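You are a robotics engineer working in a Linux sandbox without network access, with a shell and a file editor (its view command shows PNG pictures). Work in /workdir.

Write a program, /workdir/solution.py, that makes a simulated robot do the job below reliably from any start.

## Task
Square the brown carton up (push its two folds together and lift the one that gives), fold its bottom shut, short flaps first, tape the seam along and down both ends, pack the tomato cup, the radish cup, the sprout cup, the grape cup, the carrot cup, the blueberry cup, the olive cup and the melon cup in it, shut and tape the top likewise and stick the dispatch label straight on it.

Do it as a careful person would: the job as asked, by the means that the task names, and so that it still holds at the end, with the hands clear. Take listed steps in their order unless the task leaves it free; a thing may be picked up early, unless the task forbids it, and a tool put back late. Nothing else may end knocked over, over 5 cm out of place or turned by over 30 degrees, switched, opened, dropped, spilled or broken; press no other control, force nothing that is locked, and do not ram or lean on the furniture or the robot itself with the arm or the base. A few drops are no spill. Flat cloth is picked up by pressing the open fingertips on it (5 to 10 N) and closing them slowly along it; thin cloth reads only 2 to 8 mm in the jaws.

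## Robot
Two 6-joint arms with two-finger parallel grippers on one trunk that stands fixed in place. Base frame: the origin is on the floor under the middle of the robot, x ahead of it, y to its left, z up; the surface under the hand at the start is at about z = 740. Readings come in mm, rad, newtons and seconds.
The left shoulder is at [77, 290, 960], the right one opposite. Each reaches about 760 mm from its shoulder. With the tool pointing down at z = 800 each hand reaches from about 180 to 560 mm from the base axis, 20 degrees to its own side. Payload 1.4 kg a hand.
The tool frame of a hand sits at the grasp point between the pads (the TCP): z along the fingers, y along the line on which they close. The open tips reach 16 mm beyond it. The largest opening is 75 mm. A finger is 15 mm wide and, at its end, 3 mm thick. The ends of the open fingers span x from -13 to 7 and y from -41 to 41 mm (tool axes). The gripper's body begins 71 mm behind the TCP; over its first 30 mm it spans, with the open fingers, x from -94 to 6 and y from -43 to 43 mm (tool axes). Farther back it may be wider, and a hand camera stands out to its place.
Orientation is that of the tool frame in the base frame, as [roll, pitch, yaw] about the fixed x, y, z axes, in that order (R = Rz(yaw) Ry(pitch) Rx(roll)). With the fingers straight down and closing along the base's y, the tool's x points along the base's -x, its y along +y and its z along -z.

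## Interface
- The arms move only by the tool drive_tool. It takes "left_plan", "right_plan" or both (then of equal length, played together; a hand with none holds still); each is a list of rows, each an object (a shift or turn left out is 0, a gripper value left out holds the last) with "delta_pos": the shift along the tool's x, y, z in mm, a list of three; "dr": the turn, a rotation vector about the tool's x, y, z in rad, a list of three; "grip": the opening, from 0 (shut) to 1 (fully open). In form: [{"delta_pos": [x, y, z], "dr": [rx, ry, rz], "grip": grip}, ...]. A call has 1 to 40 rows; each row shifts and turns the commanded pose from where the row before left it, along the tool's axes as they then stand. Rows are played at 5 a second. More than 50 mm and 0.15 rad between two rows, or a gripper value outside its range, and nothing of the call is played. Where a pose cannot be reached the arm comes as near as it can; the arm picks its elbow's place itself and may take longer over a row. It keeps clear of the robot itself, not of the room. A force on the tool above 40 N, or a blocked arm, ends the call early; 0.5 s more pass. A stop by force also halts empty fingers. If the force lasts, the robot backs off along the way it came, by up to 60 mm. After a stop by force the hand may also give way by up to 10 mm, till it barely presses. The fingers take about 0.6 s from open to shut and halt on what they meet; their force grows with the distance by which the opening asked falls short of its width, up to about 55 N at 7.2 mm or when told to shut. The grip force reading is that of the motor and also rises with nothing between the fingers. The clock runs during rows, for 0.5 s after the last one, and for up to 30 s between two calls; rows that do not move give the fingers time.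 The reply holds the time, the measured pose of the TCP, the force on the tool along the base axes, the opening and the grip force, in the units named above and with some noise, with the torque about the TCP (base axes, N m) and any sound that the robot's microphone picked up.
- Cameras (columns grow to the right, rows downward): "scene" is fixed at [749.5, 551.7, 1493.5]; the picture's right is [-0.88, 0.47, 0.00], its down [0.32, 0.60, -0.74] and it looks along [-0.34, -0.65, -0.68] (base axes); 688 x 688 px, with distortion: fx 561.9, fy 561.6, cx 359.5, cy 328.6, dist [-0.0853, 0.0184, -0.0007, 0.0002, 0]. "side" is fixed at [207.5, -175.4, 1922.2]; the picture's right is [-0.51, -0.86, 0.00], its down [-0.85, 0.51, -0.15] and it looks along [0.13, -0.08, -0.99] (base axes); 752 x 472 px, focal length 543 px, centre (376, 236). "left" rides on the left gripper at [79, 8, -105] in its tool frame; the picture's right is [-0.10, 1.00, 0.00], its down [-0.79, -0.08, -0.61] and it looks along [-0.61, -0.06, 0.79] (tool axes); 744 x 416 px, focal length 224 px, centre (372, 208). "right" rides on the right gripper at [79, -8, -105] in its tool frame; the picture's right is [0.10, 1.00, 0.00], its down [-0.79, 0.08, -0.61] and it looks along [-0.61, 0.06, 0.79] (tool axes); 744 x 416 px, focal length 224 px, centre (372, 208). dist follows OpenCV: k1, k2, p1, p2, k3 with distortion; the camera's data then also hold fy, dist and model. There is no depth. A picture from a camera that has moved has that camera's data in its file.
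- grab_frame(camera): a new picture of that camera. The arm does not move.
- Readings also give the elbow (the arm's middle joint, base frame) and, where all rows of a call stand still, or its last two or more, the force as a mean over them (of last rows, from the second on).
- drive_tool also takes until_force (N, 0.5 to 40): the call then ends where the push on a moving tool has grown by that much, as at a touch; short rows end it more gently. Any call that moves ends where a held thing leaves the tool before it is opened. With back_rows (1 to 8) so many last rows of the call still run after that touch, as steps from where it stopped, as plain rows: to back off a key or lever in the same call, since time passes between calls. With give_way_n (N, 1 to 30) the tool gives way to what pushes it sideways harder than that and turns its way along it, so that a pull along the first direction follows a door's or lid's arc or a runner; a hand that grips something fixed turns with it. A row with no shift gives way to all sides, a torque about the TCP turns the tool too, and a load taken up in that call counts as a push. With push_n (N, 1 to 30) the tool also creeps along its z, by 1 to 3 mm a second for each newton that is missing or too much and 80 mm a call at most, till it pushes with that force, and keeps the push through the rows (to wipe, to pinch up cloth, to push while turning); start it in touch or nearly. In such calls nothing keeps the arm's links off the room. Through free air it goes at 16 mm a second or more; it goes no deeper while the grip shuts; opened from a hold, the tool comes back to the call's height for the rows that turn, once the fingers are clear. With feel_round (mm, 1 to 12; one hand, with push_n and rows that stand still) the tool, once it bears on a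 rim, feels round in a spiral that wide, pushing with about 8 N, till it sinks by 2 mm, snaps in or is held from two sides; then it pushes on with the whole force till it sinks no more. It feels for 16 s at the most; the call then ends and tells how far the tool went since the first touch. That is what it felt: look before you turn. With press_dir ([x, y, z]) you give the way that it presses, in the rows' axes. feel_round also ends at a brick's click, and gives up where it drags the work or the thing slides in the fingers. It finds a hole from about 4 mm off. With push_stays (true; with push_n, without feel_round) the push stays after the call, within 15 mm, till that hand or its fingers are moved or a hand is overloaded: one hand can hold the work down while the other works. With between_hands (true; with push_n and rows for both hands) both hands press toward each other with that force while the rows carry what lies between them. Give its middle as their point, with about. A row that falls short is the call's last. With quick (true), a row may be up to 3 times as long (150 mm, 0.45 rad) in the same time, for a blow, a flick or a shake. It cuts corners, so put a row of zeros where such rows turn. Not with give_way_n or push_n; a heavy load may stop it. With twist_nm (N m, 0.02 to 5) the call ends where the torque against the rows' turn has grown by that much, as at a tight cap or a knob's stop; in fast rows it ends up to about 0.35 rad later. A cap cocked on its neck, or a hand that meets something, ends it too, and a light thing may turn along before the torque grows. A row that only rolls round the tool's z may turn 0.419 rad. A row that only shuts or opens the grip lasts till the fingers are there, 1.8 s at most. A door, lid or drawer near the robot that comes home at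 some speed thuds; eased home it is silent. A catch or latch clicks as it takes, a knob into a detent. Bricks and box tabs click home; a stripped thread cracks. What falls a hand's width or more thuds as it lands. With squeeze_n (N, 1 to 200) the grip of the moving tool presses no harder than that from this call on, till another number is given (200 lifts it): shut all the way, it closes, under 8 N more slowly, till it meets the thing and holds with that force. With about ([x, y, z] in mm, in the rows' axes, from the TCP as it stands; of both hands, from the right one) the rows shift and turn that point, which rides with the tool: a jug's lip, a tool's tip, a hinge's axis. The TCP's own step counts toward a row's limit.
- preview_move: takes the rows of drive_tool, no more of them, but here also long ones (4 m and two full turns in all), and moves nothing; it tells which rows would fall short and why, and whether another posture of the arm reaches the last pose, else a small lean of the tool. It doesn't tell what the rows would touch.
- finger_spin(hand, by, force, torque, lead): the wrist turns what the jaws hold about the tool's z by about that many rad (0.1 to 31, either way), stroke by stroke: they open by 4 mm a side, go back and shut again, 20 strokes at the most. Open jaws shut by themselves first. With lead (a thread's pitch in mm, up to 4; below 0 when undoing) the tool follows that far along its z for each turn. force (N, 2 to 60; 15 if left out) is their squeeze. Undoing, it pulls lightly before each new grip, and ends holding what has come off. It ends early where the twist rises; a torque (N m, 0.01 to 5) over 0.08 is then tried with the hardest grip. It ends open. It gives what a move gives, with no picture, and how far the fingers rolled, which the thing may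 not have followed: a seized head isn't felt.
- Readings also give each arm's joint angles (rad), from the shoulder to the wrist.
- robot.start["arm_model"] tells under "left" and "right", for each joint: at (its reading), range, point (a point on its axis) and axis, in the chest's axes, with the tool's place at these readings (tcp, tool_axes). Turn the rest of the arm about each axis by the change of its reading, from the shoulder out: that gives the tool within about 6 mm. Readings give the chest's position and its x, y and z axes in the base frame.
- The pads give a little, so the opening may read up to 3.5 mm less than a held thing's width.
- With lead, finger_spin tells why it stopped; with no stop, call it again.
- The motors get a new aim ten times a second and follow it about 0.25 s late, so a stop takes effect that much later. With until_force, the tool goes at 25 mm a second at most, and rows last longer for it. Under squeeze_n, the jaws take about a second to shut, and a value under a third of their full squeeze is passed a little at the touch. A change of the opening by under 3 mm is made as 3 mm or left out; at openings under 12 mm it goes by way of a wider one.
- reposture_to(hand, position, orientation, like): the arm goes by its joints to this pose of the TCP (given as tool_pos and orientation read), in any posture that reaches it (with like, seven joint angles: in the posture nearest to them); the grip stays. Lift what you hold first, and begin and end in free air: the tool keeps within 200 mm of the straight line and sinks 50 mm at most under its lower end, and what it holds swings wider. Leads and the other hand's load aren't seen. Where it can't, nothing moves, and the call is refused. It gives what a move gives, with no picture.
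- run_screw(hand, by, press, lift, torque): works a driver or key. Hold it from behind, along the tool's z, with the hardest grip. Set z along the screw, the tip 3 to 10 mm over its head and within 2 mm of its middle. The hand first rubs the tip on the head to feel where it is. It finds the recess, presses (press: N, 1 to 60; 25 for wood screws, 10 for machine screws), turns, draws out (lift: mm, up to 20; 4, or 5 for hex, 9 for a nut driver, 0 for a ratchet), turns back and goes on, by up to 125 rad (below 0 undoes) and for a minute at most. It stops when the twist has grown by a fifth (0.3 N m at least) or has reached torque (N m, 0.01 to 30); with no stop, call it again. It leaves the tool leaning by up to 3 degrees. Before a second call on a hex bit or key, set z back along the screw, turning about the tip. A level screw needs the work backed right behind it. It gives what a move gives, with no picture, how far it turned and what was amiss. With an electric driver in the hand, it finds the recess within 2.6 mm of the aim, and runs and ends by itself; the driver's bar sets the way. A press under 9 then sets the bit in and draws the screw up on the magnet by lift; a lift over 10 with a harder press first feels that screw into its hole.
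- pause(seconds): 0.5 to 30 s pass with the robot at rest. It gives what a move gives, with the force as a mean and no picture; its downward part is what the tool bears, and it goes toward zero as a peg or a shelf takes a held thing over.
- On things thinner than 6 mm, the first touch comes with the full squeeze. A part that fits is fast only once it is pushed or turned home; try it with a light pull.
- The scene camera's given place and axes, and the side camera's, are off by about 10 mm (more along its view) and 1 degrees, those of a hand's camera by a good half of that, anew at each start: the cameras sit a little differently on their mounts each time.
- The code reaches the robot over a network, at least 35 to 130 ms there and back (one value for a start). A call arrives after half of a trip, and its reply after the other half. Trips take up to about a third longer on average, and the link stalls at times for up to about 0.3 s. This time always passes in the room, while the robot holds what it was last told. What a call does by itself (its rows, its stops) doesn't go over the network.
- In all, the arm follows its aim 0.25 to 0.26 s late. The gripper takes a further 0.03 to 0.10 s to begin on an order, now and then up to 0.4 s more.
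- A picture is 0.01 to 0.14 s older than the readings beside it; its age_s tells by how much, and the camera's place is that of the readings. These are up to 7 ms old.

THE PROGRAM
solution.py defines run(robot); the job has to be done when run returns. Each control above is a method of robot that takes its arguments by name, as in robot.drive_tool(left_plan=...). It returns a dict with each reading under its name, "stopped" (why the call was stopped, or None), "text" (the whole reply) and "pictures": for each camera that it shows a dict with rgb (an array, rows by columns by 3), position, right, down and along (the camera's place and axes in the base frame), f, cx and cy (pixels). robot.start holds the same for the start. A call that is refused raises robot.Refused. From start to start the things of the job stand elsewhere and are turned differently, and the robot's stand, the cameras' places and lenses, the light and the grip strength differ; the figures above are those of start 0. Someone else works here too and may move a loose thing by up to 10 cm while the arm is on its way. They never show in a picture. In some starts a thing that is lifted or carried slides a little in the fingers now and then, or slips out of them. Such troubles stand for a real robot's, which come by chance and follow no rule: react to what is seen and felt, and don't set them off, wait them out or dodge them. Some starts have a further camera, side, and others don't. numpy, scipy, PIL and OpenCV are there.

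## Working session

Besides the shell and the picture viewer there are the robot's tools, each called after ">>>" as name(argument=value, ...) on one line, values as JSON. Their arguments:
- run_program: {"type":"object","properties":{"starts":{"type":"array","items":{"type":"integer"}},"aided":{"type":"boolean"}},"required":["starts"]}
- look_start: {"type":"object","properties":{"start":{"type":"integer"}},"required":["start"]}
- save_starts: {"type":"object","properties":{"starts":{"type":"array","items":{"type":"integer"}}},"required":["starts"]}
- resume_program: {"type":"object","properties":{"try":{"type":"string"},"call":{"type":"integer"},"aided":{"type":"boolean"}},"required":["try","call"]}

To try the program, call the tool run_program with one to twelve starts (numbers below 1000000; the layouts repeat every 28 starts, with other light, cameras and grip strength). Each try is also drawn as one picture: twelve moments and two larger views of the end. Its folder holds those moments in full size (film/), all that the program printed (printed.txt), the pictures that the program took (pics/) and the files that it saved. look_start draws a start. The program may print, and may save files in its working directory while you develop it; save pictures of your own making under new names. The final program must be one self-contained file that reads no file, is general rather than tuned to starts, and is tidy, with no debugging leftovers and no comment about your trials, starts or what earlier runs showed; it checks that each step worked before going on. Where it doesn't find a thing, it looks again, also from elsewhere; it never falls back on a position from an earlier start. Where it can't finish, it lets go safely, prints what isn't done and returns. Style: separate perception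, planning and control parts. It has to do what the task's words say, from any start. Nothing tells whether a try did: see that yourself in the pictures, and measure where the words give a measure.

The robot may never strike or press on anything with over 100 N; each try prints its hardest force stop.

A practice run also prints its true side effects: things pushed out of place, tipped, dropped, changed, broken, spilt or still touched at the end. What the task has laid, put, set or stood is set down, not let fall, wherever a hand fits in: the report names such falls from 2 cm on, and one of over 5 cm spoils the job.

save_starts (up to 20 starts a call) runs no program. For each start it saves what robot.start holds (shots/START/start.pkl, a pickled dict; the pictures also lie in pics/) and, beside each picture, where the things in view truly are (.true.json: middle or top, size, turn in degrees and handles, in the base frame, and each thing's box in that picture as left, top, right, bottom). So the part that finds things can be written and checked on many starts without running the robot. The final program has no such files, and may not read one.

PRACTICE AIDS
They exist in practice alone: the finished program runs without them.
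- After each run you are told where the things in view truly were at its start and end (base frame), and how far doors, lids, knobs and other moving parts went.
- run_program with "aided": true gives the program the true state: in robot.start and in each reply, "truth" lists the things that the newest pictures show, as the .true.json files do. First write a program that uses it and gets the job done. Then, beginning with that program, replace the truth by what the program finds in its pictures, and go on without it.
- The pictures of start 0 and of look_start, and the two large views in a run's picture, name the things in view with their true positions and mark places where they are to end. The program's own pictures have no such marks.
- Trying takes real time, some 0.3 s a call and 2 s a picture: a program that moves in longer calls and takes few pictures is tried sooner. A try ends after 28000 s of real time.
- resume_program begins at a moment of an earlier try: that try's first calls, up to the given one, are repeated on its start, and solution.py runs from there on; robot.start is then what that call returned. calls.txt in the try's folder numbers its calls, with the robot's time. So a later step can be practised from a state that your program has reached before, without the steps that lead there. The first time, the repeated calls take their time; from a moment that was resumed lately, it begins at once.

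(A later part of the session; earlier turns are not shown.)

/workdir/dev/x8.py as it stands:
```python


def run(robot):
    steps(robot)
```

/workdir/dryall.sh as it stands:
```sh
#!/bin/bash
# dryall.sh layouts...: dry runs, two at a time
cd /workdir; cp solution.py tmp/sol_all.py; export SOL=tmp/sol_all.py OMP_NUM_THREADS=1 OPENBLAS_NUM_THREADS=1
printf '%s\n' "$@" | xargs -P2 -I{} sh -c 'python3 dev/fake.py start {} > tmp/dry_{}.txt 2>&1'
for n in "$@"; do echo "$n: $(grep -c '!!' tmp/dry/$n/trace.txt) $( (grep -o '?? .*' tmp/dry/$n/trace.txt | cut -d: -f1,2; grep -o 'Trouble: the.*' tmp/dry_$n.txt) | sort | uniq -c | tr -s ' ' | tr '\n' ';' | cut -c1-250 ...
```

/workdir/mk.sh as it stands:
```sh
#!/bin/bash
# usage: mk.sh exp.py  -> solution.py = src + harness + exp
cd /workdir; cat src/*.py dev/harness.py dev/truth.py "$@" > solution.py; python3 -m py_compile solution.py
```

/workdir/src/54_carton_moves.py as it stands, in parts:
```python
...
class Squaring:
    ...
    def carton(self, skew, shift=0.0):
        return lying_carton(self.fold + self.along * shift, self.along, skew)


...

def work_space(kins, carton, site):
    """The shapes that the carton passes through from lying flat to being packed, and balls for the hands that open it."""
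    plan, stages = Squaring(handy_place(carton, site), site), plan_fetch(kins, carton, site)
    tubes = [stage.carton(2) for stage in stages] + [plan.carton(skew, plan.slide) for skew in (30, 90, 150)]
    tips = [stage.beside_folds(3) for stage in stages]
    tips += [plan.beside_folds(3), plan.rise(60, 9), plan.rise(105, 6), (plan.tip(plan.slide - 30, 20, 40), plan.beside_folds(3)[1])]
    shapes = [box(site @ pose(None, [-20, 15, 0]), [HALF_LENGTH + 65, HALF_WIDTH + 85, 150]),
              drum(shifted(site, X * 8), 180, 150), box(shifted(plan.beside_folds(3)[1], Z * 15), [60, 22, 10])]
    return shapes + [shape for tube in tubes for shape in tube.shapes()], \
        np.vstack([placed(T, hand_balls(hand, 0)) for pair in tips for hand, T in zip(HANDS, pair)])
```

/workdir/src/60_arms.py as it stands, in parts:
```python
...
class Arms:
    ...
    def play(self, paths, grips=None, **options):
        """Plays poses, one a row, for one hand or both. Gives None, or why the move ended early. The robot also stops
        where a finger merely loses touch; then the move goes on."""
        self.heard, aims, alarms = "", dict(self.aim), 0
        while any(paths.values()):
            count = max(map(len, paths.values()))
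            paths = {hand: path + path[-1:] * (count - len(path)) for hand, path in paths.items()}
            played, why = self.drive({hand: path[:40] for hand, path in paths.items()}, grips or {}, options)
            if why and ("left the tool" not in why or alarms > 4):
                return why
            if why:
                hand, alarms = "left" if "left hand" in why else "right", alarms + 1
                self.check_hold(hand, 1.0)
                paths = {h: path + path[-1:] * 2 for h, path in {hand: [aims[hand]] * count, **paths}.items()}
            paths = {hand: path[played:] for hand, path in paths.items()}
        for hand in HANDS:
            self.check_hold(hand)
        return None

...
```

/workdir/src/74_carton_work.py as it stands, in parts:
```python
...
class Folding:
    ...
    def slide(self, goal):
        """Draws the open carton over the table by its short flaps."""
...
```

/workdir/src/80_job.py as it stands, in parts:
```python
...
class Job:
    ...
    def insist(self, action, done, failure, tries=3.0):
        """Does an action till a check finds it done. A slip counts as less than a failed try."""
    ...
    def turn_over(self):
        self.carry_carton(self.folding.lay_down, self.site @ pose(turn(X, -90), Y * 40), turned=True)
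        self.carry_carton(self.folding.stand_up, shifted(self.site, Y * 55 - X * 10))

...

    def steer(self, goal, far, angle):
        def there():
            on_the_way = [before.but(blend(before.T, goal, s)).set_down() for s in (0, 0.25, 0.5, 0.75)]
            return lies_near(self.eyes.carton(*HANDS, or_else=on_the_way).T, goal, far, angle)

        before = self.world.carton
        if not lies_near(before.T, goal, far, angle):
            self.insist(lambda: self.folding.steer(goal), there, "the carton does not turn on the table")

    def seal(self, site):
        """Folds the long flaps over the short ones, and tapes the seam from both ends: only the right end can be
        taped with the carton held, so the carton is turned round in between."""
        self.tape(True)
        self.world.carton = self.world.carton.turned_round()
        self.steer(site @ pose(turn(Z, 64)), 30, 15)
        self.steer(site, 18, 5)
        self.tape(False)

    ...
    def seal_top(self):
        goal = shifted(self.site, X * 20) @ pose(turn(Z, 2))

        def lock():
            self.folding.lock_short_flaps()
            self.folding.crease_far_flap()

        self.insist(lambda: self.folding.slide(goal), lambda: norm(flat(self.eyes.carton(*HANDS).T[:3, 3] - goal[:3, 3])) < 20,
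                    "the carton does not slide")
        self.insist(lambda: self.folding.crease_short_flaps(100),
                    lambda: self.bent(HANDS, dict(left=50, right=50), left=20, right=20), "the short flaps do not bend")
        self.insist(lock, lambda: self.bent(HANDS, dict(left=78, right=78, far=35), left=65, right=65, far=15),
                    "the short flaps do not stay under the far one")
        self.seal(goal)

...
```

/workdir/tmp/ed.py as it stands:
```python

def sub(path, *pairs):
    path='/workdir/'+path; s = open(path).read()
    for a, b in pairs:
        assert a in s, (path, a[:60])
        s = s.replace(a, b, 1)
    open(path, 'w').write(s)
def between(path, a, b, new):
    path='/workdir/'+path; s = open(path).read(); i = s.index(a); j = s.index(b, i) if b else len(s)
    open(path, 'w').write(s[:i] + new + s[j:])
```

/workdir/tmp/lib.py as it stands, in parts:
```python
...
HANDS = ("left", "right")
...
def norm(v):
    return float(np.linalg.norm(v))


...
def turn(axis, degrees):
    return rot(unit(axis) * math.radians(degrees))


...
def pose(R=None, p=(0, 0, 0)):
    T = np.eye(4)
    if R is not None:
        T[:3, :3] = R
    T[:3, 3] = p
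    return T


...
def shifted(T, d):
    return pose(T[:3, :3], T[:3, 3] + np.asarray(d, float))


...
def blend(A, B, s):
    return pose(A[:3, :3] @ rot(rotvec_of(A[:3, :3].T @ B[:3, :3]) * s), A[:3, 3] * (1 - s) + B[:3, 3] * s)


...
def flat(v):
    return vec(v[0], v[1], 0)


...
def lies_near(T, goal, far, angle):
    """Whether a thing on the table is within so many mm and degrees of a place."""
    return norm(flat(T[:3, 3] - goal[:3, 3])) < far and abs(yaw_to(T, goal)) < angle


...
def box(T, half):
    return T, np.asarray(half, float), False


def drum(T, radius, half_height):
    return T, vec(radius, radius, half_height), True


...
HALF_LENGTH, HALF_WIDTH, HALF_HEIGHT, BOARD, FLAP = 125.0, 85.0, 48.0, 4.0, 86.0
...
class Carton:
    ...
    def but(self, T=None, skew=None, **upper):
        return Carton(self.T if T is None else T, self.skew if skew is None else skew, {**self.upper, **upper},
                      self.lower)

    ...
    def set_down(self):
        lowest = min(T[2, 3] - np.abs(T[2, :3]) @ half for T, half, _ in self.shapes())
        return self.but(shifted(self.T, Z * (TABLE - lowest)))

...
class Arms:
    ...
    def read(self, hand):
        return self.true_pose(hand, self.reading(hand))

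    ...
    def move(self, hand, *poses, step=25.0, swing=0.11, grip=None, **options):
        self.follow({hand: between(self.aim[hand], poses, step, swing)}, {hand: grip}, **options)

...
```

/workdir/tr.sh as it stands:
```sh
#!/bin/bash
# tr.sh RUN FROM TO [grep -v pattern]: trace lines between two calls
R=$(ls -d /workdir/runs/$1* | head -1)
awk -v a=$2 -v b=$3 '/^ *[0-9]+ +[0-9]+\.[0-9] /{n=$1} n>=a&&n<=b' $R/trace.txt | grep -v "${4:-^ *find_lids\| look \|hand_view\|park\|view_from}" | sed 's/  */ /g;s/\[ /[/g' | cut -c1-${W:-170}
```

```bash
cd /workdir && cat > tmp/e.py <<'EOF'
exec(open('/workdir/tmp/ed.py').read())
sub('src/54_carton_moves.py', ('''def work_space(kins''','''def packing_site(site):
    """Farther left, where the left hand gets at all corners of the carton."""
    return shifted(site, Y * 112 - X * 16) @ pose(turn(Z, -7))


def work_space(kins'''), ('''              drum(shifted(site, X * 8), 180, 150), box(''','''              box(packing_site(site), [HALF_LENGTH + 40, HALF_WIDTH + 45, 150]),
              drum(shifted(site, X * 8), 180, 150), box('''))
sub('src/80_job.py', ("shifted(self.site, Y * 55 - X * 10))", "packing_site(self.site))"),
 ('''        self.insist(lambda: self.folding.slide(goal), lambda: norm(flat(self.eyes.carton(*HANDS).T[:3, 3] - goal[:3, 3])) < 20,
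                    "the carton does not slide")
''','''        self.shove(self.folding.slide, goal, 20, 6)
'''))
between('src/80_job.py', '    def steer(self', '    def seal(self', '''    def shove(self, move, goal, far, angle):
        """Has the standing carton moved over the table, unless it is near enough to the goal."""
        def there():
            on_the_way = [before.but(blend(before.T, goal, s)).set_down() for s in (0, 0.25, 0.5, 0.75)]
            return lies_near(self.eyes.carton(*HANDS, or_else=on_the_way).T, goal, far, angle)

        before = self.world.carton
        if not lies_near(before.T, goal, far, angle):
            self.insist(lambda: move(goal), there, "the carton does not move over the table")

''')
s=open('src/80_job.py').read().replace("self.steer(","self.shove(self.folding.steer, "); open('src/80_job.py','w').write(s)
EOF
python3 tmp/e.py; sed -n '/def crease_short_flaps/,$p' src/74_carton_work.py; W=200 ./tr.sh 112_start196 695 710; grep -n -i "trouble" runs/112_start196/printed.txt | cut -c1-200
```

```text
    def crease_short_flaps(self, angle):
        """Bends both short flaps in, and holds them till they have taken the bend."""
        arms, carton, rest = self.arms, self.world.carton, 0.6 * angle
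        self.hook_short_flaps(angle)
        arms.pause(12)
        arms.both([[hook(carton, hand, a).T for hand in HANDS] for a in np.linspace(angle, rest, 5)[1:]], step=15)
        arms.both([[shifted(hook(carton, hand, rest).T, Z * up - carton.T[:3, 0] * SIDE[hand] * out) for hand in HANDS]
                   for up, out in ((30, 10), (90, 70))])
        self.world.carton = carton.but(left=rest, right=rest, skew=90)

    def lock_short_flaps(self):
        """Short flaps that have sprung up would jam the long ones. So the hands hold them down, and bend the far
        flap over them."""
        arms, carton = self.arms, self.world.carton

        def lean_on(short, far, downward, inward, slack=0.0):
            touches = [straddle(carton, hand, short, far, slack) for hand in HANDS]
            aims = [arms.kin[hand].loaded(tip.pressing(arms.kin[hand], downward), edge.push * inward, edge.place)
                    for hand, (tip, edge) in zip(HANDS, touches)]
            arms.both([aims], step=6, swing=0.05, grips=dict.fromkeys(HANDS, touches[0][0].opening))

        bent = float(np.clip(carton.upper["far"], 0, 40))
        start = [straddle(carton, hand, 52, bent, 30)[0].T for hand in HANDS]
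        for hand, T in zip(HANDS, start):
            arms.travel(hand, backed(T, 75), grip=FULL_OPENING)
        arms.both([start], step=12)
        for short, force in ((75, 3), (98, 9)):
            lean_on(short, bent, force, 0, 30)
        for far in (2, 10, 18, 26, 34, 42, 48):
            lean_on(98, max(far, bent), 9, min(3.2, 1 + far / 15))
        self.world.carton = carton.but(left=90, right=90, far=46)

    def crease_far_flap(self):
        """The right hand takes the far flap over from both, and creases it."""
        arms, carton, kin = self.arms, self.world.carton, self.arms.kin["right"]

        def leave(hand, far):
            touch = straddle(carton, hand, 88, far, 14)[0]
            arms.move(hand, touch.T, step=8, grip=touch.opening)
            arms.move(hand, backed(touch.T, 100), step=14)

        leave("right", 46)
        first = far_hook(carton, 46)
        arms.travel("right", shifted(first.T, Z * 45), grip=first.opening)
        arms.move("right", first.off(10), step=12)
        arms.settle("right", first.off(10))
        for angle, force in ((46, 5), (52, 9), (54, 9)):
            arms.move("right", far_hook(carton, angle).pressing(kin, force), step=6)
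        leave("left", 46)
        for angle, force in ((60, 9), (75, 9), (88, 10)):
            arms.move("right", far_hook(carton, angle).pressing(kin, force), step=8)
        arms.pause(6)
        arms.move("right", *[far_hook(carton, angle).T for angle in (80, 65, 50)], shifted(far_hook(carton, 50).T, Z * 60), step=12)
        self.world.carton = carton.but(far=50)

    def hold_long_flaps(self):
        arms, carton = self.arms, self.world.carton
        angle, slope, force = LONG_FLAP_KEYS["far"][-1]
        arms.move("left", shifted(flat_press(carton, "far", angle, slope).pressing(arms.kin["left"], force), -Z * 10), step=5, swing=0.05)
        self.world.carton = carton.but(near=90, far=90)

    def hold_again(self):
        angle, slope, _ = LONG_FLAP_KEYS["far"][-1]
        self.arms.travel("left", flat_press(self.world.carton, "far", angle, slope, 40).T, grip=34)
        self.hold_long_flaps()

    def press_long_flap(self, side):
        arms, carton, keys = self.arms, self.world.carton, LONG_FLAP_KEYS[side]
        arms.travel("left", flat_press(carton, side, 0, keys[0][1], 30).T, grip=34)
        for angle, slope, force in keys:
            touch = flat_press(carton, side, angle, slope, 8 if angle < 40 else 0)
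            arms.move("left", touch.pressing(arms.kin["left"], force), step=8, swing=0.08)

    def shut_long_flaps(self):
        """Creases the near flap, folds the far one, and stays with the left hand on both."""
        arms, carton = self.arms, self.world.carton
        self.press_long_flap("near")
        arms.pause(6)
        arms.move("left", *[flat_press(carton, "near", *key).T for key in ((78, -4), (60, 0), (50, 3, 15), (50, 3, 70))], step=12)
        self.world.carton = carton.but(near=50)
        self.press_long_flap("far")
        self.hold_long_flaps()
695 1451.5 lock_short_fla:2535 L[507 32 884] e[0 -1 -2] a0 F[-2 1 2] o74.5 R[525 -168 890] e[0 3 4] a0 F[-1 -1 2] o75.0 
696 1453.0 lean_on:2529 L[507 23 867] e[2 -1 0] a0 F[-3 2 3] o74.4 R[523 -159 871] e[1 2 4] a0 F[0 -2 4] o75.0 
697 1454.8 lean_on:2529 L[516 26 859] e[19 -10 19] a5 F[-4 3 24] o75.0 R[533 -162 862] e[15 7 19] a4 F[-3 1 20] o75.0 
698 1456.2 lean_on:2529 L[516 26 860] e[34 -9 24] a9 F[2 4 21] o53.5 R[534 -161 863] e[35 10 24] a9 F[2 1 20] o54.0 
699 1457.2 lean_on:2529 L[514 28 859] e[40 -8 25] a10 F[6 3 19] o45.2 R[530 -162 863] e[39 11 26] a10 F[4 1 19] o45.7 
700 1458.4 lean_on:2529 L[510 28 859] e[45 -10 27] a12 F[7 0 13] o43.4 R[520 -162 859] e[39 12 25] a11 F[6 1 11] o43.0 
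701 1459.7 lean_on:2529 L[501 27 858] e[44 -12 30] a12 F[7 1 10] o43.7 R[512 -163 859] e[42 12 30] a11 F[8 1 10] o43.2 
702 1460.9 lean_on:2529 L[492 26 858] e[41 -14 35] a13 F[7 -1 10] o40.0 R[504 -164 858] e[42 13 36] a12 F[8 1 8] o40.6 
703 1463.0 lean_on:2529 L[491 25 864] e[44 -15 46] a15 F[1 1 2] o39.5 R[504 -164 866] e[48 14 50] a15 F[1 0 3] o37.8 stopped in row 3 (right hand): the held thing left the tool; the commanded pose 
704 1464.1 lean_on:2529 L[490 24 864] e[43 -16 46] a15 F[0 1 0] o38.2 R[501 -166 865] e[45 12 50] a14 F[-3 -1 0] o37.7 stopped in row 2 (left hand): the held thing left the tool; the commanded pose i
705 1465.5 lean_on:2529 L[485 25 864] e[38 -15 46] a14 F[1 1 2] o38.4 R[502 -166 866] e[45 12 51] a15 F[-2 0 0] o37.6 stopped in row 2 (left hand): the held thing left the tool; the commanded pose i
706 1467.0 lean_on:2529 L[484 26 864] e[37 -14 46] a14 F[1 2 3] o38.4 R[502 -166 866] e[46 12 51] a15 F[-1 0 -1] o37.7 stopped in row 2 (left hand): the held thing left the tool; the commanded pose i
707 1468.4 lean_on:2529 L[485 26 864] e[38 -14 46] a13 F[1 1 3] o38.2 R[503 -166 867] e[46 12 51] a15 F[-1 -1 -1] o37.7 stopped in row 2 (left hand): the held thing left the tool; the commanded pose i
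708 1469.8 lean_on:2529 L[485 26 864] e[38 -14 46] a14 F[0 2 2] o38.3 R[503 -166 867] e[47 12 52] a15 F[-1 0 -1] o37.7 stopped in row 2 (left hand): the held thing left the tool; the commanded pose i
709 1471.6 withdraw:1984 L[459 37 869] e[11 -5 -60] a3 F[1 0 -1] o37.8 stopped in row 4 (left hand): the held thing left the tool; the commanded pose i
710 1473.6 withdraw:1984 L[440 44 917] e[-9 2 -12] a3 F[3 -4 -5] o38.0 
7:Trouble: stopped in row 2 (left hand): the held thing left the tool
```

```bash
cd /workdir && cat > tmp/e.py <<'EOF'
exec(open('/workdir/tmp/ed.py').read())
sub('src/60_arms.py', ('''            if why and ("left the tool" not in why or alarms > 4):''','''            if why and "left the tool" not in why:'''),
 ('''path + path[-1:] * 2 for h, path in {hand''','''path + path[-1:] * (2 if alarms < 6 else 0) for h, path in {hand'''))
EOF
python3 tmp/e.py; ./mk.sh dev/x8.py && ./dryall.sh 0 2 4 6 8 9 10 12 13 14 > tmp/dryall.txt 2>&1; cat tmp/dryall.txt | cut -c1-250
```

```text
0: 0   t=1455
2: 0   t=1419
4: 0   t=1428
6: 0   t=1422
8: 0   t=1384
9: 0   t=1367
10: 0   t=1392
12: 0   t=1417
13: 0   t=1381
14: 0   t=1433
```

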